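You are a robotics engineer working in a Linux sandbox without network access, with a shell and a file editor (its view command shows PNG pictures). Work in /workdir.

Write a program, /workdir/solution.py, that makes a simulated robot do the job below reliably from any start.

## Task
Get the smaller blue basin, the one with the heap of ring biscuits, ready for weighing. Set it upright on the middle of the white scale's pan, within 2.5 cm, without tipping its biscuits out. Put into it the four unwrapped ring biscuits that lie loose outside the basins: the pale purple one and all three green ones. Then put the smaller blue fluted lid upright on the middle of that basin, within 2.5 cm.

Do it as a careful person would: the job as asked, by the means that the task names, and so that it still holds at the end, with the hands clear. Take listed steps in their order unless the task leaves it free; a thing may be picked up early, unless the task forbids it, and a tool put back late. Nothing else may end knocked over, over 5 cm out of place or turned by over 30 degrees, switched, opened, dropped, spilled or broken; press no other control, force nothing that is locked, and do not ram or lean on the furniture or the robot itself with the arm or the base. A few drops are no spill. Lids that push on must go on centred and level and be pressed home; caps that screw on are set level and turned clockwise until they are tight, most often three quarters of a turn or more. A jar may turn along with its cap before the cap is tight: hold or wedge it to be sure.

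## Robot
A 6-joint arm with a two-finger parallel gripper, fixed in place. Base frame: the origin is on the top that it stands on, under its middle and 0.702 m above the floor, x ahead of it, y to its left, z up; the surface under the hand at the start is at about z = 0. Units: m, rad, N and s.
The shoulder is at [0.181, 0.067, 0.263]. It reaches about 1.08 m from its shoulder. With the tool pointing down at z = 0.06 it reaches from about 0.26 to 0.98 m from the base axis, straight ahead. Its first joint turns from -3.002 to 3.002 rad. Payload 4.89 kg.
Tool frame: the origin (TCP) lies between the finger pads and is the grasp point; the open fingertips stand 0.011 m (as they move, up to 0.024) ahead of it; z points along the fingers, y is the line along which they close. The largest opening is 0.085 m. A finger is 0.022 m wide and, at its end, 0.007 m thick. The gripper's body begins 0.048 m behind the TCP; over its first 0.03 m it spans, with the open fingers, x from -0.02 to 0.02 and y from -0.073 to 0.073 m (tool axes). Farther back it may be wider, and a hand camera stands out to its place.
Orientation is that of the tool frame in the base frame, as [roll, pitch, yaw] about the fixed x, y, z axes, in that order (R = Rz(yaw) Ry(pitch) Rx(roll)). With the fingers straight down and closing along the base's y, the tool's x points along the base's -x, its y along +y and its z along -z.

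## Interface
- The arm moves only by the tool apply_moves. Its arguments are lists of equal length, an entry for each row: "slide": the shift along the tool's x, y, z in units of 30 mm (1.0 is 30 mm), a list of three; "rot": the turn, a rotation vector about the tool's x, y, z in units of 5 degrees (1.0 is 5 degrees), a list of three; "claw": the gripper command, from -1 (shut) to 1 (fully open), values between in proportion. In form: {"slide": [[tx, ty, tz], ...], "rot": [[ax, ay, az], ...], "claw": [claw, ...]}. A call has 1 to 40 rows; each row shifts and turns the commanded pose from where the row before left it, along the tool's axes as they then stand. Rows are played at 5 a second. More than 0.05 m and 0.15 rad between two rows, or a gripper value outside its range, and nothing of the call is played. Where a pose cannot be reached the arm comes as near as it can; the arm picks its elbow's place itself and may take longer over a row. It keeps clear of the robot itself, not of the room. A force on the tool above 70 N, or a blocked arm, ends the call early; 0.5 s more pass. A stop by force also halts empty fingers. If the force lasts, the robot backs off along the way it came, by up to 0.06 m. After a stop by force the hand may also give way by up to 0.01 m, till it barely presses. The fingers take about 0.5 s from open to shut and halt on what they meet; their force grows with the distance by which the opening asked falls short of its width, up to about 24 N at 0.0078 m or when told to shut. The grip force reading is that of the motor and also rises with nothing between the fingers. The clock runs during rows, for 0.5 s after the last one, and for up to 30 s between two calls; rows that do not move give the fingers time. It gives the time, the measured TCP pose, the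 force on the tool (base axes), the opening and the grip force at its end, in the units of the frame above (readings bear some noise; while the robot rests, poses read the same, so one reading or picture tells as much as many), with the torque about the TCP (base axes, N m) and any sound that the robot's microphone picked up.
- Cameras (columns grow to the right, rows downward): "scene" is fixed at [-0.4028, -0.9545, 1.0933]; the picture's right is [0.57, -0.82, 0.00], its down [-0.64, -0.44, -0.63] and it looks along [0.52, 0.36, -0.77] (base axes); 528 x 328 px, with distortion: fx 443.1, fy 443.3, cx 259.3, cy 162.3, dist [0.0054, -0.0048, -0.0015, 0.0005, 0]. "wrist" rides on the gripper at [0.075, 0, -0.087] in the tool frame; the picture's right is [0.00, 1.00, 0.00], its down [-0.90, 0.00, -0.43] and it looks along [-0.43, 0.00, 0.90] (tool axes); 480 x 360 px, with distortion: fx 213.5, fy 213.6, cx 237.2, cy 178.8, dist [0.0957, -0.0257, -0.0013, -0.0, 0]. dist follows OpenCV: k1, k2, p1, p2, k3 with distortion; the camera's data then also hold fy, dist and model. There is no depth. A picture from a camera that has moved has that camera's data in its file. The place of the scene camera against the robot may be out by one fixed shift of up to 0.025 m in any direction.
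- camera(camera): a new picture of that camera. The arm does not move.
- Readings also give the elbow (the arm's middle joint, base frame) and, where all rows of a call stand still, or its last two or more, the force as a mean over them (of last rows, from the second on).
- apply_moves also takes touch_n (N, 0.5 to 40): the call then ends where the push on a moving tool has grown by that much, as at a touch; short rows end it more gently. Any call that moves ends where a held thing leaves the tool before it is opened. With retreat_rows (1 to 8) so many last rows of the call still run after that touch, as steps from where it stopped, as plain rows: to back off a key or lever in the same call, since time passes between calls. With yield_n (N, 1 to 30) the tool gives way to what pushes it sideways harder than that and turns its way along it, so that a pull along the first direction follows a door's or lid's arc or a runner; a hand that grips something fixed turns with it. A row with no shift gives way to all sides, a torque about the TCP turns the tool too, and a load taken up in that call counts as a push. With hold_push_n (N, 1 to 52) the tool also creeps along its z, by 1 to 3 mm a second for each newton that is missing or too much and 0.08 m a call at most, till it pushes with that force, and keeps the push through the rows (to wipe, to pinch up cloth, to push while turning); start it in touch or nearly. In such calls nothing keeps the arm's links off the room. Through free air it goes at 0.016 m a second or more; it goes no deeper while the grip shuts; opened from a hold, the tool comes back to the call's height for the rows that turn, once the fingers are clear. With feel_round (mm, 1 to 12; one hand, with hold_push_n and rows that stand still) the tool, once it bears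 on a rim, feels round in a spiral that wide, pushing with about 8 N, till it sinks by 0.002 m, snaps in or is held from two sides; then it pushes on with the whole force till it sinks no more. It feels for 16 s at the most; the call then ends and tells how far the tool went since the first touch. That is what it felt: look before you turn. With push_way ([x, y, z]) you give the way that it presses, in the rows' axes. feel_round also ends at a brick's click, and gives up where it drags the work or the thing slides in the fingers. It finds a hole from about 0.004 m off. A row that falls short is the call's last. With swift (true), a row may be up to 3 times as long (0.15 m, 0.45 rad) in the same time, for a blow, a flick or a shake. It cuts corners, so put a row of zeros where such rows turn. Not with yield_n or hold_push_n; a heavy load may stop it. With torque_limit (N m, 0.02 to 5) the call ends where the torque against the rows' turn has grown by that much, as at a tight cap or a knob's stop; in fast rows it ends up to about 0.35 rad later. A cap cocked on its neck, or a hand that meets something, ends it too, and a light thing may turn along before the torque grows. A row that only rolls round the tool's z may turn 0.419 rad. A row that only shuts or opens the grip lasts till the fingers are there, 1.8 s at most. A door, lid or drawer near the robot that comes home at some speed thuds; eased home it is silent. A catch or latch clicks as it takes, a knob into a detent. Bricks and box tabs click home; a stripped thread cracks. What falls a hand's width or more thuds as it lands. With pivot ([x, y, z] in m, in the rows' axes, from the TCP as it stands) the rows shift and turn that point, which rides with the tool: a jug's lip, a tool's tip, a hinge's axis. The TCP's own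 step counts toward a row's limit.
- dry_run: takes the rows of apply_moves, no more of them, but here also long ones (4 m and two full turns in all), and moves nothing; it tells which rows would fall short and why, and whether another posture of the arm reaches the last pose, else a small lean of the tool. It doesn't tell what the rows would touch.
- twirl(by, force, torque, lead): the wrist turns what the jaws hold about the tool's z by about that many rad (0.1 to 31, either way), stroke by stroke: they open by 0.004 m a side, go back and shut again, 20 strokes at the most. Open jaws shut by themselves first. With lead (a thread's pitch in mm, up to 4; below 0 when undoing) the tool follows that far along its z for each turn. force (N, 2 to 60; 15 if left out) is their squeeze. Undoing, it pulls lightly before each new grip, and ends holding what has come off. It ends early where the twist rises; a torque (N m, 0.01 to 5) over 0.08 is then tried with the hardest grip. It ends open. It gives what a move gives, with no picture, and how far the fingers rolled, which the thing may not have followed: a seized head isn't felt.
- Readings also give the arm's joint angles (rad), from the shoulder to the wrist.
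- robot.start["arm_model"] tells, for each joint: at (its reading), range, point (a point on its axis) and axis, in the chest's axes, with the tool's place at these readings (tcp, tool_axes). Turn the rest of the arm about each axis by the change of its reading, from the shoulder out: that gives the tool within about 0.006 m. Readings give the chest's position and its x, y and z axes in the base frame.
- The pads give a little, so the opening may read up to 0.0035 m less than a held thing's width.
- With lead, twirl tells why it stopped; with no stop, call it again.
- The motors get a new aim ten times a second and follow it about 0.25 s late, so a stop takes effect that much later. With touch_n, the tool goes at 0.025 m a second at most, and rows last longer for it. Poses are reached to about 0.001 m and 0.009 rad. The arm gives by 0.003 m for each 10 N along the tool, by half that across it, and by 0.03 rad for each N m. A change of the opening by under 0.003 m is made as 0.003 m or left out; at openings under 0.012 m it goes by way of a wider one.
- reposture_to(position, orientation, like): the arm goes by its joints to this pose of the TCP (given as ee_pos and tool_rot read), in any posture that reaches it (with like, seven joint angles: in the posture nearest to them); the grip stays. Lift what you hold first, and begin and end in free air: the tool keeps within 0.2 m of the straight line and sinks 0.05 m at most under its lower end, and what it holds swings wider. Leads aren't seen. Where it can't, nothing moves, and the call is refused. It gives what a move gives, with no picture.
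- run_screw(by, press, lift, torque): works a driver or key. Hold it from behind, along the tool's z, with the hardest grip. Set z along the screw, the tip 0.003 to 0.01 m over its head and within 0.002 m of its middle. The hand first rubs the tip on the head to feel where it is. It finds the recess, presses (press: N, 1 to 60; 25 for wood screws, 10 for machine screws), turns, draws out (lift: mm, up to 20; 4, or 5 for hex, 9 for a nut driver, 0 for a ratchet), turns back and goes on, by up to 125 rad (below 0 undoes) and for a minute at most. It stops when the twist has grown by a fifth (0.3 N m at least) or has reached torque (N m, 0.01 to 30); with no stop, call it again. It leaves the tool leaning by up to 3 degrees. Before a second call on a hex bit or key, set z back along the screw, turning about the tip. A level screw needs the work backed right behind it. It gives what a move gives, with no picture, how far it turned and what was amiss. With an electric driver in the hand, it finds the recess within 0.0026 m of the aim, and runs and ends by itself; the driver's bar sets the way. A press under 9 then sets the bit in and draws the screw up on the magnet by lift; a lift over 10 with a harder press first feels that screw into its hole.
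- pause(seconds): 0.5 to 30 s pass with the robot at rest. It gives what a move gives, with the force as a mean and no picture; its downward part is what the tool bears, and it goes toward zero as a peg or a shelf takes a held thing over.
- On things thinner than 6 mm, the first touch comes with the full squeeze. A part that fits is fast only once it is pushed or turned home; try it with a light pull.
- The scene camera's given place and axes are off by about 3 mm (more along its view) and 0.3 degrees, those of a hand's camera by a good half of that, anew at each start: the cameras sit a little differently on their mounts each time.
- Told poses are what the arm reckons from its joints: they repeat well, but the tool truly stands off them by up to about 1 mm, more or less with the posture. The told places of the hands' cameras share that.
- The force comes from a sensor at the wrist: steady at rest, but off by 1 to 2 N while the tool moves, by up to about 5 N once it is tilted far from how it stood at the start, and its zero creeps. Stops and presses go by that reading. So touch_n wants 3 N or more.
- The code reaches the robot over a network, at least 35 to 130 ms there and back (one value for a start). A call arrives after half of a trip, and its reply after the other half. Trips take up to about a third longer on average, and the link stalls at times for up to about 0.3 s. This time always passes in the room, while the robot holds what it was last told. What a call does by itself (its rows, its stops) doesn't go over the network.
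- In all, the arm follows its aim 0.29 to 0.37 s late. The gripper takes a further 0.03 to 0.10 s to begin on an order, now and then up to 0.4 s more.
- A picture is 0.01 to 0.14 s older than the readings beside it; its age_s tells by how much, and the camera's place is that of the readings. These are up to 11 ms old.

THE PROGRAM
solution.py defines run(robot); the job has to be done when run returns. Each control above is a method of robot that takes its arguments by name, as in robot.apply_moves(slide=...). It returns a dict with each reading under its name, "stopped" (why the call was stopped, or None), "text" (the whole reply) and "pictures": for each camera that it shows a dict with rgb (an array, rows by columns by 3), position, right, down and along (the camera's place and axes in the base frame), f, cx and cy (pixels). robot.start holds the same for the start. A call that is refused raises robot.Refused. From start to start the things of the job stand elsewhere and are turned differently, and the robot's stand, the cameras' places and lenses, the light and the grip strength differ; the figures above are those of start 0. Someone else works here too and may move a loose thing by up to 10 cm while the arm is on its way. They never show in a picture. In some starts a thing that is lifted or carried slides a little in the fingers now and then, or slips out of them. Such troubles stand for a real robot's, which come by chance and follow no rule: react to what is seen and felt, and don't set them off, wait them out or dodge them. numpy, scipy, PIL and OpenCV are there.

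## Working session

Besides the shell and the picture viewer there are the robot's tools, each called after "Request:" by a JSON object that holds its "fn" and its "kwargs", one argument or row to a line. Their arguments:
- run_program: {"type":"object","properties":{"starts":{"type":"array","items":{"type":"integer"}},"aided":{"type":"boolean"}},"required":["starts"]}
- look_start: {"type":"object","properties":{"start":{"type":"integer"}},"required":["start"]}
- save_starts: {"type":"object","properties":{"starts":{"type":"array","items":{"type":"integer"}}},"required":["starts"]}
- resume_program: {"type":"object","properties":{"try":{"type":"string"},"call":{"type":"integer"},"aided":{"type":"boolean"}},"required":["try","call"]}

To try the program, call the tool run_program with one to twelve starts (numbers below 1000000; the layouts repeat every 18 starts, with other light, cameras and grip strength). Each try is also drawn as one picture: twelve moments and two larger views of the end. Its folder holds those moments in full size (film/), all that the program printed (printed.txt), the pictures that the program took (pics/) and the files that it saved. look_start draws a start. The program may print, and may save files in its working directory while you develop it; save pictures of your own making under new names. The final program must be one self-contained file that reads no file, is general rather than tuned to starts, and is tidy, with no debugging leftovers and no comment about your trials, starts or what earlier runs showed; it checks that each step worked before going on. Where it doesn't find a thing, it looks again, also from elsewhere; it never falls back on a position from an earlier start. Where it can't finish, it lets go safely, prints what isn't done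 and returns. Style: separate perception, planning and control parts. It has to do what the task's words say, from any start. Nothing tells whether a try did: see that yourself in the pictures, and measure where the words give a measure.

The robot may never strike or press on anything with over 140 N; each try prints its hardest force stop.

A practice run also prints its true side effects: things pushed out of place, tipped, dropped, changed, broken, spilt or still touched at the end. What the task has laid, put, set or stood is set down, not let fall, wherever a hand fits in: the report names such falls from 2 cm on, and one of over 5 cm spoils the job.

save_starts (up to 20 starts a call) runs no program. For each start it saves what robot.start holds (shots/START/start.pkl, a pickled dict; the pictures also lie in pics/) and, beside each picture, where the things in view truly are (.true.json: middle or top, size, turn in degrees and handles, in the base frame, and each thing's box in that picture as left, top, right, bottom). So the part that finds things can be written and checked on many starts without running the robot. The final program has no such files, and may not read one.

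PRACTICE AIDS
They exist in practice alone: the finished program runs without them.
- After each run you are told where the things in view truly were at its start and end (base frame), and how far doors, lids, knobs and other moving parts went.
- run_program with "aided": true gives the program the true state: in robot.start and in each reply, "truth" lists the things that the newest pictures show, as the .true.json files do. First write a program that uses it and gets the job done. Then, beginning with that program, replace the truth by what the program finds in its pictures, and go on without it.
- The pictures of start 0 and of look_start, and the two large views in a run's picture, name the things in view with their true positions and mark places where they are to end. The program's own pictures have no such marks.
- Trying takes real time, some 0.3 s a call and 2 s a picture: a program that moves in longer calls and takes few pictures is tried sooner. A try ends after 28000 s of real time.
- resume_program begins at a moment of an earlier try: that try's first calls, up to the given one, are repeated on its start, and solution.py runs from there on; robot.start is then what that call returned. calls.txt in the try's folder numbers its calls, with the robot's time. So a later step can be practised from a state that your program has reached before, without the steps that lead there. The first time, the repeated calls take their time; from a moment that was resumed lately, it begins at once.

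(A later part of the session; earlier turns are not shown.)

Request:
{"fn": "run_program", "kwargs": {
  "starts": [100,101,102,103,104,105,106,107,108]
}}

```text
start 100: the program ran to its end; ended at 341 s after 225 calls; force stops 0; side effects: none; picture: runs/043_start100/film.png
truly, at the start (base frame, m): small serving basin middle [0.343, -0.442, 0.034], turned 135.0 degrees; scale pan top [0.124, -0.836, 0.043], turned 16.0 degrees; ring biscuit middle [0.41, -0.547, 0.007], turned 49.0 degrees; ring biscuit middle [0.61, -0.773, 0.008], turned 158.0 degrees; ring biscuit middle [0.026, -0.62, 0.014], turned 3.0 degrees; ring biscuit middle [0.536, -0.46, 0.008], turned -68.0 degrees; small fluted lid middle [0.3, -0.766, 0.028], turned 132.0 degrees; ring biscuit middle [0.385, -0.439, 0.025], turned 81.0 degrees; ring biscuit middle [0.341, -0.465, 0.03], turned 149.0 degrees; ring biscuit middle [0.313, -0.439, 0.026], turned -145.0 degrees; ring biscuit middle [0.359, -0.45, 0.017], turned -118.0 degrees; ring biscuit middle [0.393, -0.424, 0.011], turned 129.0 degrees; ring biscuit middle [0.333, -0.433, 0.011], turned -74.0 degrees; ring biscuit middle [0.281, -0.462, 0.019], turned -38.0 degrees; ring biscuit middle [0.3, -0.448, 0.011], turned 32.0 degrees; ring biscuit middle [0.325, -0.488, 0.011], turned -28.0 degrees
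truly, at the end (base frame, m): small serving basin middle [0.122, -0.839, 0.077], turned -164.0 degrees; small fluted lid middle [0.121, -0.84, 0.125], turned -163.0 degrees; scale tare key middle [0.199, -0.909, 0.033], slid to -0.0 (shut 0.0, open 0.002); digital scale middle [0.129, -0.851, 0.024], turned 16.0 degrees; scale power key middle [0.1, -0.938, 0.033], slid to -0.0 (shut 0.0, open 0.002); wallet flap middle [-0.027, -0.843, 0.026], turned to -0.0 degrees (shut 0.0, open 175.0); paper receipt middle [-0.029, -0.812, 0.019], its own corners [[0.012, -0.794, 0.019], [-0.018, -0.769, 0.019], [-0.07, -0.83, 0.019], [-0.039, -0.856, 0.019]], 100% lying open; ring biscuit packet middle [-0.002, -0.96, 0.015], turned 144.0 degrees; leather wallet middle [-0.03, -0.846, 0.013], turned 132.0 degrees; ring biscuit packet middle [0.01, -1.001, 0.026], turned -171.0 degrees; phone neck holder middle [0.14, -1.109, 0.015], turned 135.0 degrees; ring biscuit packet middle [-0.051, -0.962, 0.023], turned -172.0 degrees; ring biscuit packet middle [-0.073, -0.927, 0.023], turned 173.0 degrees; four-ring packet middle [0.374, -0.653, 0.012], turned 130.0 degrees; full carrier bag middle [0.483, -0.685, 0.029], turned 122.0 degrees; ring biscuit packet middle [-0.036, -1.127, 0.015], turned 149.0 degrees
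truly, parts that move: wallet flap turns from 0 (shut) to 175 (open) degrees: -0 at the start, -0 to -0 on the way, -0 at the end; scale tare key slides from 0 (shut) to 2 (open) mm: -0 at the start, -0 to -0 on the way, -0 at the end; scale power key slides from 0 (shut) to 2 (open) mm: -0 at the start, -0 to -0 on the way, -0 at the end
The job is done.

start 101: the program ran to its end; ended at 333 s after 217 calls; force stops 0; side effects: none; picture: runs/043_start101/film.png
truly, at the start (base frame, m): small serving basin middle [0.343, -0.371, 0.034], turned 135.0 degrees; scale pan top [0.124, -0.765, 0.043], turned 16.0 degrees; ring biscuit middle [0.422, -0.504, 0.007], turned 22.0 degrees; ring biscuit middle [0.522, -0.413, 0.008], turned 39.0 degrees; ring biscuit middle [0.106, -0.537, 0.014], turned 170.0 degrees; ring biscuit middle [0.57, -0.345, 0.008], turned 178.0 degrees; small fluted lid middle [0.3, -0.695, 0.028], turned 132.0 degrees; rubber scrap middle [0.129, -0.602, 0.008], turned 135.0 degrees; large fluted lid middle [-0.272, -0.564, 0.27], turned 126.0 degrees; crumpled film bag middle [0.06, -0.389, 0.008], its own corners [[0.051, -0.322, 0.008], [-0.004, -0.366, 0.009], [0.066, -0.452, 0.007], [0.12, -0.408, 0.007]], 100% lying open; digital scale middle [0.129, -0.78, 0.024], turned 16.0 degrees; paper receipt middle [-0.029, -0.742, 0.019], its own corners [[0.012, -0.724, 0.019], [-0.018, -0.698, 0.019], [-0.07, -0.759, 0.019], [-0.039, -0.785, 0.019]], 100% lying open; wallet flap middle [-0.027, -0.772, 0.026], turned to -0.0 degrees (shut 0.0, open 175.0); ring biscuit middle [0.281, -0.392, 0.019], turned -38.0 degrees; leather wallet middle [-0.03, -0.775, 0.013], turned 132.0 degrees
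truly, at the end (base frame, m): small serving basin middle [0.126, -0.767, 0.077], turned 15.0 degrees; small fluted lid middle [0.125, -0.767, 0.125], turned -165.0 degrees; scale tare key middle [0.199, -0.838, 0.033], slid to -0.0 (shut 0.0, open 0.002); digital scale middle [0.129, -0.78, 0.024], turned 16.0 degrees; wallet flap middle [-0.027, -0.772, 0.026], turned to -0.0 degrees (shut 0.0, open 175.0); rubber scrap middle [0.129, -0.602, 0.008], turned 135.0 degrees; paper receipt middle [-0.029, -0.742, 0.019], its own corners [[0.012, -0.724, 0.019], [-0.018, -0.698, 0.019], [-0.07, -0.759, 0.019], [-0.039, -0.785, 0.019]], 100% lying open; ring biscuit packet middle [-0.002, -0.889, 0.015], turned 144.0 degrees; ring biscuit packet middle [0.01, -0.93, 0.026], turned -171.0 degrees; leather wallet middle [-0.03, -0.775, 0.013], turned 132.0 degrees; phone neck holder middle [0.14, -1.038, 0.015], turned 135.0 degrees; ring biscuit packet middle [-0.051, -0.891, 0.023], turned -172.0 degrees; ring biscuit packet middle [-0.073, -0.857, 0.023], turned 173.0 degrees; four-ring packet middle [0.373, -0.584, 0.012], turned 129.0 degrees; ring biscuit packet middle [-0.068, -0.965, 0.045], turned -128.0 degrees; ring biscuit packet middle [-0.064, -0.955, 0.029], turned 169.0 degrees
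truly, parts that move: wallet flap turns from 0 (shut) to 175 (open) degrees: -0 at the start, -0 to -0 on the way, -0 at the end; scale tare key slides from 0 (shut) to 2 (open) mm: -0 at the start, -0 to -0 on the way, -0 at the end; scale power key slides from 0 (shut) to 2 (open) mm: -0 at the start, -0 to -0 on the way, -0 at the end
The job is done.

start 102: the program ran to its end; ended at 335 s after 222 calls; force stops 0; side effects: none; picture: runs/043_start102/film.png
truly, at the start (base frame, m): small serving basin middle [0.379, -0.406, 0.034], turned 135.0 degrees; scale pan top [0.16, -0.8, 0.043], turned 16.0 degrees; ring biscuit middle [0.573, -0.364, 0.007], turned 44.0 degrees; ring biscuit middle [0.667, -0.753, 0.008], turned 114.0 degrees; ring biscuit middle [0.21, -0.497, 0.014], turned -89.0 degrees; ring biscuit middle [0.521, -0.462, 0.008], turned -122.0 degrees; small fluted lid middle [0.335, -0.73, 0.028], turned 132.0 degrees; ring biscuit middle [0.42, -0.403, 0.025], turned 81.0 degrees; ring biscuit middle [0.428, -0.388, 0.011], turned 129.0 degrees; ring biscuit middle [0.394, -0.415, 0.017], turned -118.0 degrees; ring biscuit middle [0.369, -0.397, 0.011], turned -74.0 degrees; ring biscuit middle [0.376, -0.429, 0.03], turned 149.0 degrees; ring biscuit middle [0.349, -0.404, 0.026], turned -145.0 degrees
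truly, at the end (base frame, m): small serving basin middle [0.161, -0.804, 0.077], turned -165.0 degrees; small fluted lid middle [0.161, -0.803, 0.125], turned -164.0 degrees; digital scale middle [0.164, -0.815, 0.024], turned 16.0 degrees; rubber scrap middle [0.165, -0.637, 0.008], turned 135.0 degrees; wallet flap middle [0.009, -0.807, 0.026], turned to -0.0 degrees (shut 0.0, open 175.0); paper receipt middle [0.007, -0.777, 0.019], its own corners [[0.048, -0.759, 0.019], [0.017, -0.733, 0.019], [-0.035, -0.795, 0.019], [-0.004, -0.82, 0.019]], 100% lying open; leather wallet middle [0.005, -0.81, 0.013], turned 132.0 degrees; ring biscuit packet middle [0.034, -0.925, 0.015], turned 144.0 degrees; ring biscuit packet middle [0.045, -0.965, 0.026], turned -171.0 degrees; phone neck holder middle [0.175, -1.073, 0.015], turned 135.0 degrees; ring biscuit packet middle [-0.016, -0.927, 0.023], turned -172.0 degrees; full carrier bag middle [0.518, -0.65, 0.029], turned 123.0 degrees
truly, parts that move: scale tare key slides from 0 (shut) to 2 (open) mm: -0 at the start, -0 to -0 on the way, -0 at the end; scale power key slides from 0 (shut) to 2 (open) mm: -0 at the start, -0 to -0 on the way, -0 at the end; wallet flap turns from 0 (shut) to 175 (open) degrees: -0 at the start, -0 to -0 on the way, -0 at the end
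The job is done.

start 103: the program ran to its end; ended at 322 s after 219 calls; force stops 0; side effects: none; picture: runs/043_start103/film.png
truly, at the start (base frame, m): small serving basin middle [0.379, -0.406, 0.034], turned 135.0 degrees; scale pan top [0.16, -0.8, 0.043], turned 16.0 degrees; ring biscuit middle [0.444, -0.519, 0.007], turned -159.0 degrees; ring biscuit middle [0.659, -0.503, 0.008], turned 7.0 degrees; ring biscuit middle [0.163, -0.505, 0.014], turned 83.0 degrees; ring biscuit middle [0.564, -0.406, 0.008], turned 62.0 degrees; small fluted lid middle [0.335, -0.73, 0.028], turned 132.0 degrees; ring biscuit middle [0.349, -0.404, 0.026], turned -145.0 degrees; ring biscuit middle [0.376, -0.429, 0.03], turned 149.0 degrees; ring biscuit middle [0.317, -0.427, 0.019], turned -38.0 degrees; ring biscuit middle [0.42, -0.403, 0.025], turned 81.0 degrees; ring biscuit middle [0.335, -0.412, 0.011], turned 32.0 degrees; ring biscuit middle [0.394, -0.415, 0.017], turned -118.0 degrees; ring biscuit middle [0.369, -0.397, 0.011], turned -74.0 degrees; ring biscuit middle [0.361, -0.452, 0.011], turned -28.0 degrees; ring biscuit middle [0.428, -0.388, 0.011], turned 129.0 degrees
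truly, at the end (base frame, m): small serving basin middle [0.156, -0.803, 0.077], turned -164.0 degrees; small fluted lid middle [0.156, -0.804, 0.125], turned -164.0 degrees; scale tare key middle [0.234, -0.874, 0.033], slid to -0.0 (shut 0.0, open 0.002); digital scale middle [0.163, -0.816, 0.024], turned 16.0 degrees; wallet flap middle [0.009, -0.807, 0.026], turned to -0.0 degrees (shut 0.0, open 175.0); rubber scrap middle [0.165, -0.637, 0.008], turned 135.0 degrees; paper receipt middle [0.007, -0.777, 0.019], its own corners [[0.048, -0.759, 0.019], [0.017, -0.733, 0.019], [-0.035, -0.795, 0.019], [-0.004, -0.82, 0.019]], 100% lying open; ring biscuit packet middle [0.034, -0.925, 0.015], turned 144.0 degrees; leather wallet middle [0.005, -0.81, 0.013], turned 132.0 degrees; ring biscuit packet middle [0.045, -0.965, 0.026], turned -171.0 degrees; phone neck holder middle [0.175, -1.073, 0.015], turned 135.0 degrees; ring biscuit packet middle [-0.016, -0.927, 0.023], turned -172.0 degrees; ring biscuit packet middle [-0.033, -1.001, 0.045], turned -128.0 degrees; ring biscuit packet middle [-0.029, -0.99, 0.029], turned 169.0 degrees; four-ring packet middle [0.408, -0.619, 0.012], turned 128.0 degrees; four-ring packet middle [-0.046, -0.971, 0.014], turned 166.0 degrees
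truly, parts that move: scale tare key slides from 0 (shut) to 2 (open) mm: -0 at the start, -0 to -0 on the way, -0 at the end; scale power key slides from 0 (shut) to 2 (open) mm: -0 at the start, -0 to -0 on the way, -0 at the end; wallet flap turns from 0 (shut) to 175 (open) degrees: -0 at the start, -0 to -0 on the way, -0 at the end
The job is done.

start 104: the program ran to its end; ended at 334 s after 217 calls; force stops 0; side effects: none; picture: runs/043_start104/film.png
truly, at the start (base frame, m): small serving basin middle [0.414, -0.442, 0.034], turned 135.0 degrees; scale pan top [0.195, -0.836, 0.043], turned 16.0 degrees; ring biscuit middle [0.474, -0.555, 0.007], turned -122.0 degrees; ring biscuit middle [0.803, -0.576, 0.008], turned -24.0 degrees; ring biscuit middle [0.239, -0.598, 0.014], turned 51.0 degrees; ring biscuit middle [0.597, -0.453, 0.008], turned -76.0 degrees; small fluted lid middle [0.371, -0.766, 0.028], turned 132.0 degrees; ring biscuit middle [0.455, -0.439, 0.025], turned 81.0 degrees; ring biscuit middle [0.464, -0.424, 0.011], turned 129.0 degrees; ring biscuit middle [0.43, -0.45, 0.017], turned -118.0 degrees; ring biscuit middle [0.412, -0.465, 0.03], turned 149.0 degrees; ring biscuit middle [0.384, -0.439, 0.026], turned -145.0 degrees; ring biscuit middle [0.404, -0.433, 0.011], turned -74.0 degrees; ring biscuit middle [0.37, -0.448, 0.011], turned 32.0 degrees; ring biscuit middle [0.396, -0.488, 0.011], turned -28.0 degrees; ring biscuit middle [0.352, -0.462, 0.019], turned -38.0 degrees
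truly, at the end (base frame, m): small serving basin middle [0.192, -0.841, 0.077], turned -164.0 degrees; small fluted lid middle [0.191, -0.843, 0.125], turned -164.0 degrees; digital scale middle [0.198, -0.851, 0.024], turned 16.0 degrees; rubber scrap middle [0.2, -0.673, 0.008], turned 135.0 degrees; wallet flap middle [0.044, -0.843, 0.026], turned to -0.0 degrees (shut 0.0, open 175.0); paper receipt middle [0.042, -0.812, 0.019], its own corners [[0.083, -0.794, 0.019], [0.052, -0.769, 0.019], [0.001, -0.83, 0.019], [0.031, -0.856, 0.019]], 100% lying open; leather wallet middle [0.04, -0.846, 0.013], turned 132.0 degrees; ring biscuit packet middle [0.069, -0.96, 0.015], turned 144.0 degrees; ring biscuit packet middle [0.081, -1.001, 0.026], turned -171.0 degrees; four-ring packet middle [0.443, -0.655, 0.012], turned 130.0 degrees; phone neck holder middle [0.211, -1.109, 0.015], turned 135.0 degrees; full carrier bag middle [0.551, -0.688, 0.029], turned 123.0 degrees; crumpled film bag middle [0.131, -0.46, 0.008], its own corners [[0.121, -0.392, 0.008], [0.067, -0.436, 0.009], [0.137, -0.522, 0.007], [0.191, -0.478, 0.007]], 100% lying open
truly, parts that move: scale tare key slides from 0 (shut) to 2 (open) mm: -0 at the start, -0 to -0 on the way, -0 at the end; wallet flap turns from 0 (shut) to 175 (open) degrees: -0 at the start, -0 to -0 on the way, -0 at the end
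The job is done.

start 105: the program ran to its end; ended at 367 s after 235 calls; force stops 0; side effects: none; picture: runs/043_start105/film.png
truly, at the start (base frame, m): small serving basin middle [0.343, -0.371, 0.034], turned 135.0 degrees; scale pan top [0.124, -0.765, 0.043], turned 16.0 degrees; ring biscuit middle [0.434, -0.45, 0.007], turned 165.0 degrees; ring biscuit middle [0.631, -0.441, 0.008], turned 122.0 degrees; ring biscuit middle [0.103, -0.338, 0.014], turned 128.0 degrees; ring biscuit middle [0.448, -0.24, 0.008], turned -54.0 degrees; small fluted lid middle [0.3, -0.695, 0.028], turned 132.0 degrees; ring biscuit middle [0.341, -0.394, 0.03], turned 149.0 degrees; ring biscuit middle [0.325, -0.417, 0.011], turned -28.0 degrees; ring biscuit middle [0.313, -0.369, 0.026], turned -145.0 degrees; ring biscuit middle [0.281, -0.392, 0.019], turned -38.0 degrees; ring biscuit middle [0.385, -0.368, 0.025], turned 81.0 degrees; ring biscuit middle [0.359, -0.38, 0.017], turned -118.0 degrees; four-ring packet middle [0.371, -0.587, 0.012], turned 128.0 degrees; ring biscuit middle [0.3, -0.377, 0.011], turned 32.0 degrees; ring biscuit middle [0.333, -0.362, 0.011], turned -74.0 degrees
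truly, at the end (base frame, m): small serving basin middle [0.121, -0.77, 0.077], turned -164.0 degrees; small fluted lid middle [0.121, -0.77, 0.125], turned -164.0 degrees; digital scale middle [0.128, -0.78, 0.024], turned 16.0 degrees; scale tare key middle [0.199, -0.838, 0.033], slid to -0.0 (shut 0.0, open 0.002); rubber scrap middle [0.129, -0.602, 0.008], turned 135.0 degrees; wallet flap middle [-0.027, -0.772, 0.026], turned to -0.0 degrees (shut 0.0, open 175.0); paper receipt middle [-0.029, -0.742, 0.019], its own corners [[0.012, -0.724, 0.019], [-0.018, -0.698, 0.019], [-0.07, -0.759, 0.019], [-0.039, -0.785, 0.019]], 100% lying open; ring biscuit packet middle [-0.002, -0.889, 0.015], turned 144.0 degrees; ring biscuit packet middle [0.01, -0.93, 0.026], turned -171.0 degrees; four-ring packet middle [0.373, -0.585, 0.012], turned 131.0 degrees; ring biscuit packet middle [-0.051, -0.891, 0.023], turned -172.0 degrees; phone neck holder middle [0.14, -1.038, 0.015], turned 135.0 degrees; ring biscuit packet middle [-0.073, -0.857, 0.023], turned 173.0 degrees; full carrier bag middle [0.481, -0.616, 0.029], turned 123.0 degrees; ring biscuit packet middle [-0.068, -0.965, 0.045], turned -128.0 degrees; ring biscuit packet middle [-0.064, -0.955, 0.029], turned 169.0 degrees
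truly, parts that move: scale tare key slides from 0 (shut) to 2 (open) mm: -0 at the start, -0 to -0 on the way, -0 at the end; scale power key slides from 0 (shut) to 2 (open) mm: -0 at the start, -0 to -0 on the way, -0 at the end; wallet flap turns from 0 (shut) to 175 (open) degrees: -0 at the start, -0 to -0 on the way, -0 at the end
The job is done.

start 106: the program ran to its end; ended at 321 s after 212 calls; force stops 0; side effects: none; picture: runs/043_start106/film.png
truly, at the start (base frame, m): small serving basin middle [0.343, -0.371, 0.034], turned 135.0 degrees; scale pan top [0.124, -0.765, 0.043], turned 16.0 degrees; ring biscuit middle [0.416, -0.488, 0.007], turned -128.0 degrees; ring biscuit middle [0.645, -0.486, 0.008], turned 51.0 degrees; ring biscuit middle [0.162, -0.462, 0.014], turned -122.0 degrees; ring biscuit middle [0.508, -0.313, 0.008], turned 27.0 degrees; small fluted lid middle [0.3, -0.695, 0.028], turned 132.0 degrees; ring biscuit middle [0.281, -0.392, 0.019], turned -38.0 degrees; ring biscuit middle [0.341, -0.394, 0.03], turned 149.0 degrees; ring biscuit middle [0.313, -0.369, 0.026], turned -145.0 degrees; ring biscuit middle [0.325, -0.417, 0.011], turned -28.0 degrees; ring biscuit middle [0.3, -0.377, 0.011], turned 32.0 degrees; ring biscuit middle [0.359, -0.38, 0.017], turned -118.0 degrees; ring biscuit middle [0.333, -0.362, 0.011], turned -74.0 degrees; ring biscuit middle [0.385, -0.368, 0.025], turned 81.0 degrees; rubber scrap middle [0.129, -0.602, 0.008], turned 135.0 degrees
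truly, at the end (base frame, m): small serving basin middle [0.121, -0.768, 0.077], turned -164.0 degrees; small fluted lid middle [0.12, -0.768, 0.125], turned -164.0 degrees; digital scale middle [0.129, -0.78, 0.024], turned 16.0 degrees; scale tare key middle [0.2, -0.838, 0.033], slid to -0.0 (shut 0.0, open 0.002); rubber scrap middle [0.129, -0.602, 0.008], turned 135.0 degrees; wallet flap middle [-0.027, -0.772, 0.026], turned to -0.0 degrees (shut 0.0, open 175.0); paper receipt middle [-0.029, -0.742, 0.019], its own corners [[0.012, -0.724, 0.019], [-0.018, -0.698, 0.019], [-0.07, -0.759, 0.019], [-0.039, -0.785, 0.019]], 100% lying open; leather wallet middle [-0.03, -0.775, 0.013], turned 132.0 degrees; ring biscuit packet middle [-0.002, -0.889, 0.015], turned 144.0 degrees; ring biscuit packet middle [0.01, -0.93, 0.026], turned -171.0 degrees; four-ring packet middle [0.373, -0.584, 0.012], turned 131.0 degrees; ring biscuit packet middle [-0.051, -0.891, 0.023], turned -172.0 degrees; phone neck holder middle [0.14, -1.038, 0.015], turned 135.0 degrees; ring biscuit packet middle [-0.073, -0.857, 0.023], turned 173.0 degrees; full carrier bag middle [0.482, -0.616, 0.029], turned 123.0 degrees; ring biscuit packet middle [-0.068, -0.965, 0.045], turned -128.0 degrees
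truly, parts that move: scale tare key slides from 0 (shut) to 2 (open) mm: -0 at the start, -0 to -0 on the way, -0 at the end; scale power key slides from 0 (shut) to 2 (open) mm: -0 at the start, -0 to -0 on the way, -0 at the end; wallet flap turns from 0 (shut) to 175 (open) degrees: -0 at the start, -0 to -0 on the way, -0 at the end
The job is done.

start 107: the program ran to its end; ended at 338 s after 233 calls; force stops 0; side effects: none; picture: runs/043_start107/film.png
truly, at the start (base frame, m): small serving basin middle [0.414, -0.442, 0.034], turned 135.0 degrees; scale pan top [0.195, -0.836, 0.043], turned 16.0 degrees; ring biscuit middle [0.526, -0.502, 0.007], turned 136.0 degrees; ring biscuit middle [0.687, -0.593, 0.008], turned 130.0 degrees; ring biscuit middle [0.004, -0.689, 0.014], turned 103.0 degrees; ring biscuit middle [0.472, -0.569, 0.008], turned -54.0 degrees; small fluted lid middle [0.371, -0.766, 0.028], turned 132.0 degrees; large fluted lid middle [-0.201, -0.635, 0.27], turned 126.0 degrees; spare self-seal bag middle [-0.275, -0.509, 0.25], its own corners [[-0.216, -0.475, 0.249], [-0.278, -0.442, 0.249], [-0.33, -0.539, 0.25], [-0.269, -0.572, 0.251]], 100% lying open; top self-seal bag middle [-0.276, -0.506, 0.252], its own corners [[-0.216, -0.475, 0.251], [-0.275, -0.438, 0.251], [-0.333, -0.532, 0.252], [-0.274, -0.569, 0.252]], 100% lying open; crumpled film bag middle [0.131, -0.46, 0.008], its own corners [[0.121, -0.392, 0.008], [0.067, -0.436, 0.009], [0.137, -0.522, 0.007], [0.191, -0.478, 0.007]], 100% lying open; rubber scrap middle [0.2, -0.673, 0.008], turned 135.0 degrees; paper receipt middle [0.042, -0.812, 0.019], its own corners [[0.083, -0.794, 0.019], [0.052, -0.769, 0.019], [0.001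, -0.83, 0.019], [0.031, -0.856, 0.019]], 100% lying open; wallet flap middle [0.044, -0.843, 0.026], turned to -0.0 degrees (shut 0.0, open 175.0); leather wallet middle [0.04, -0.846, 0.013], turned 132.0 degrees; digital scale middle [0.199, -0.851, 0.024], turned 16.0 degrees
truly, at the end (base frame, m): small serving basin middle [0.194, -0.839, 0.077], turned -164.0 degrees; small fluted lid middle [0.193, -0.839, 0.125], turned -164.0 degrees; scale tare key middle [0.27, -0.909, 0.033], slid to -0.0 (shut 0.0, open 0.002); digital scale middle [0.199, -0.851, 0.024], turned 16.0 degrees; scale power key middle [0.17, -0.938, 0.033], slid to -0.0 (shut 0.0, open 0.002); wallet flap middle [0.044, -0.843, 0.026], turned to -0.0 degrees (shut 0.0, open 175.0); rubber scrap middle [0.2, -0.673, 0.008], turned 135.0 degrees; paper receipt middle [0.042, -0.812, 0.019], its own corners [[0.083, -0.794, 0.019], [0.052, -0.769, 0.019], [0.001, -0.83, 0.019], [0.031, -0.856, 0.019]], 100% lying open; leather wallet middle [0.04, -0.846, 0.013], turned 132.0 degrees; ring biscuit packet middle [0.069, -0.96, 0.015], turned 144.0 degrees; ring biscuit packet middle [0.081, -1.001, 0.026], turned -171.0 degrees; phone neck holder middle [0.211, -1.109, 0.015], turned 135.0 degrees; ring biscuit packet middle [0.019, -0.962, 0.023], turned -172.0 degrees; ring biscuit packet middle [-0.003, -0.927, 0.023], turned 173.0 degrees; four-ring packet middle [0.443, -0.655, 0.012], turned 132.0 degrees; ring biscuit packet middle [0.003, -1.036, 0.045], turned -128.0 degrees
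truly, parts that move: wallet flap turns from 0 (shut) to 175 (open) degrees: -0 at the start, -0 to -0 on the way, -0 at the end; scale tare key slides from 0 (shut) to 2 (open) mm: -0 at the start, -0 to -0 on the way, -0 at the end; scale power key slides from 0 (shut) to 2 (open) mm: -0 at the start, -0 to -0 on the way, -0 at the end
The job is done.

start 108: the program ran to its end; ended at 323 s after 218 calls; force stops 0; side effects: none; picture: runs/043_start108/film.png
truly, at the start (base frame, m): small serving basin middle [0.379, -0.406, 0.034], turned 135.0 degrees; scale pan top [0.16, -0.8, 0.043], turned 16.0 degrees; ring biscuit middle [0.578, -0.38, 0.007], turned -92.0 degrees; ring biscuit middle [0.674, -0.535, 0.008], turned -13.0 degrees; ring biscuit middle [0.187, -0.581, 0.014], turned 149.0 degrees; ring biscuit middle [0.478, -0.485, 0.008], turned 17.0 degrees; small fluted lid middle [0.335, -0.73, 0.028], turned 132.0 degrees; large fluted lid middle [-0.237, -0.6, 0.27], turned 126.0 degrees; rubber scrap middle [0.165, -0.637, 0.008], turned 135.0 degrees; crumpled film bag middle [0.096, -0.424, 0.008], its own corners [[0.086, -0.357, 0.008], [0.032, -0.401, 0.009], [0.101, -0.487, 0.007], [0.156, -0.443, 0.007]], 100% lying open; paper receipt middle [0.007, -0.777, 0.019], its own corners [[0.048, -0.759, 0.019], [0.017, -0.733, 0.019], [-0.035, -0.795, 0.019], [-0.004, -0.82, 0.019]], 100% lying open; wallet flap middle [0.009, -0.807, 0.026], turned to -0.0 degrees (shut 0.0, open 175.0); digital scale middle [0.164, -0.815, 0.024], turned 16.0 degrees; leather wallet middle [0.005, -0.81, 0.013], turned 132.0 degrees; ring biscuit middle [0.317, -0.427, 0.019], turned -38.0 degrees; spare self-seal bag middle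 [-0.31, -0.474, 0.25], its own corners [[-0.252, -0.44, 0.249], [-0.313, -0.406, 0.249], [-0.366, -0.503, 0.25], [-0.304, -0.537, 0.251]], 100% lying open
truly, at the end (base frame, m): small serving basin middle [0.158, -0.803, 0.077], turned -164.0 degrees; small fluted lid middle [0.158, -0.803, 0.125], turned -163.0 degrees; scale tare key middle [0.235, -0.874, 0.033], slid to -0.0 (shut 0.0, open 0.002); digital scale middle [0.164, -0.815, 0.024], turned 16.0 degrees; wallet flap middle [0.009, -0.807, 0.026], turned to -0.0 degrees (shut 0.0, open 175.0); rubber scrap middle [0.165, -0.637, 0.008], turned 135.0 degrees; paper receipt middle [0.007, -0.777, 0.019], its own corners [[0.048, -0.759, 0.019], [0.017, -0.733, 0.019], [-0.035, -0.795, 0.019], [-0.004, -0.82, 0.019]], 100% lying open; leather wallet middle [0.005, -0.81, 0.013], turned 132.0 degrees; ring biscuit packet middle [0.034, -0.925, 0.015], turned 144.0 degrees; ring biscuit packet middle [0.045, -0.965, 0.026], turned -171.0 degrees; phone neck holder middle [0.175, -1.073, 0.015], turned 135.0 degrees; ring biscuit packet middle [-0.016, -0.927, 0.023], turned -172.0 degrees; four-ring packet middle [0.408, -0.62, 0.012], turned 131.0 degrees; ring biscuit packet middle [-0.033, -1.001, 0.045], turned -128.0 degrees; ring biscuit packet middle [-0.029, -0.99, 0.029], turned 169.0 degrees; four-ring packet middle [-0.076, -0.94, 0.03], turned 156.0 degrees
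truly, parts that move: wallet flap turns from 0 (shut) to 175 (open) degrees: -0 at the start, -0 to -0 on the way, -0 at the end; scale tare key slides from 0 (shut) to 2 (open) mm: -0 at the start, -0 to -0 on the way, -0 at the end; scale power key slides from 0 (shut) to 2 (open) mm: -0 at the start, -0 to -0 on the way, -0 at the end
The job is done.
```

```bash
cd /workdir && ls runs/043_start100 && ls runs/043_start100/pics | tail -24 | tr '\n' ' ' && cat $(ls runs/043_start100/pics/*.json | tail -1) | head -c 700; cat runs/043_start100/printed.txt; grep -c camera runs/043_start100/calls.txt; tail -45 runs/043_start100/calls.txt | tr '\n' ';'
```

```text
calls.txt
film
film.png
pics
printed.txt
solution.py
216_wrist.json 216_wrist.png 224_wrist.json 224_wrist.png 226_wrist.json 226_wrist.png 230_wrist.json 230_wrist.png 232_wrist.json 232_wrist.png 236_wrist.json 236_wrist.png 241_wrist.json 241_wrist.png 247_wrist.json 247_wrist.png 254_wrist.json 254_wrist.png 256_wrist.json 256_wrist.png 260_wrist.json 260_wrist.png 262_wrist.json 262_wrist.png {"position": [0.1206, -0.861, 0.3745], "right": [-0.0738, 0.9973, 0.0004], "down": [0.9715, 0.0718, 0.2261], "along": [0.2255, 0.0171, -0.9741], "f": 213.5, "cx": 237.2, "cy": 178.8, "fy": 213.6, "dist": [0.0957, -0.0257, -0.0013, -0.0, 0], "model": "radial", "age_s": 0.102}The job is done.
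54
181 272.1 s apply_moves;182 274.2 s apply_moves;183 274.2 s camera;184 276.2 s apply_moves;185 281.5 s apply_moves;186 282.7 s apply_moves;187 284.4 s apply_moves;188 284.7 s dry_run;189 286.7 s apply_moves;190 286.8 s camera;191 288.2 s apply_moves;192 288.3 s camera;193 297.9 s dry_run;194 299.9 s apply_moves;195 299.9 s camera;196 301.4 s apply_moves;197 301.5 s camera;198 303.1 s apply_moves;199 303.2 s dry_run;200 305.7 s apply_moves;201 305.7 s camera;202 307.5 s apply_moves;203 309.7 s apply_moves;204 311.0 s apply_moves;205 314.0 s apply_moves;206 314.1 s camera;207 314.5 s dry_run;208 316.3 s apply_moves;209 318.1 s apply_moves;210 320.2 s apply_moves;211 320.2 s camera;212 322.2 s apply_moves;213 325.0 s apply_moves;214 326.3 s apply_moves;215 327.9 s apply_moves;216 328.1 s dry_run;217 329.9 s apply_moves;218 330.0 s camera;219 331.4 s apply_moves;220 331.5 s camera;221 337.7 s dry_run;222 339.2 s apply_moves;223 339.2 s camera;224 340.7 s apply_moves;225 340.8 s camera;
```

```bash
cd /workdir && cat > dev/sheet.py <<'E'
import sys,glob,json,cv2,numpy as np
tiles=[]
for d in sorted(sum([glob.glob('/workdir/runs/'+p+'_*') for p in sys.argv[2:]],[]),key=lambda d:int(d.split('start')[1])):
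    P=sorted(glob.glob(d+'/pics/*_wrist.png'))
    im=cv2.imread(P[-10]); 
    t=cv2.resize(im[35:235,140:340],None,fx=2.1,fy=2.1,interpolation=cv2.INTER_CUBIC)
    cv2.putText(t,d.split('/')[-1],(4,16),0,0.55,(0,255,255),2); tiles.append(t)
while len(tiles)%3: tiles.append(np.zeros_like(tiles[0]))
cv2.imwrite(sys.argv[1],np.vstack([np.hstack(tiles[k:k+3]) for k in range(0,len(tiles),3)]))
E
python3 dev/sheet.py view/sheet043.png 043
```

```text
(no output)
```

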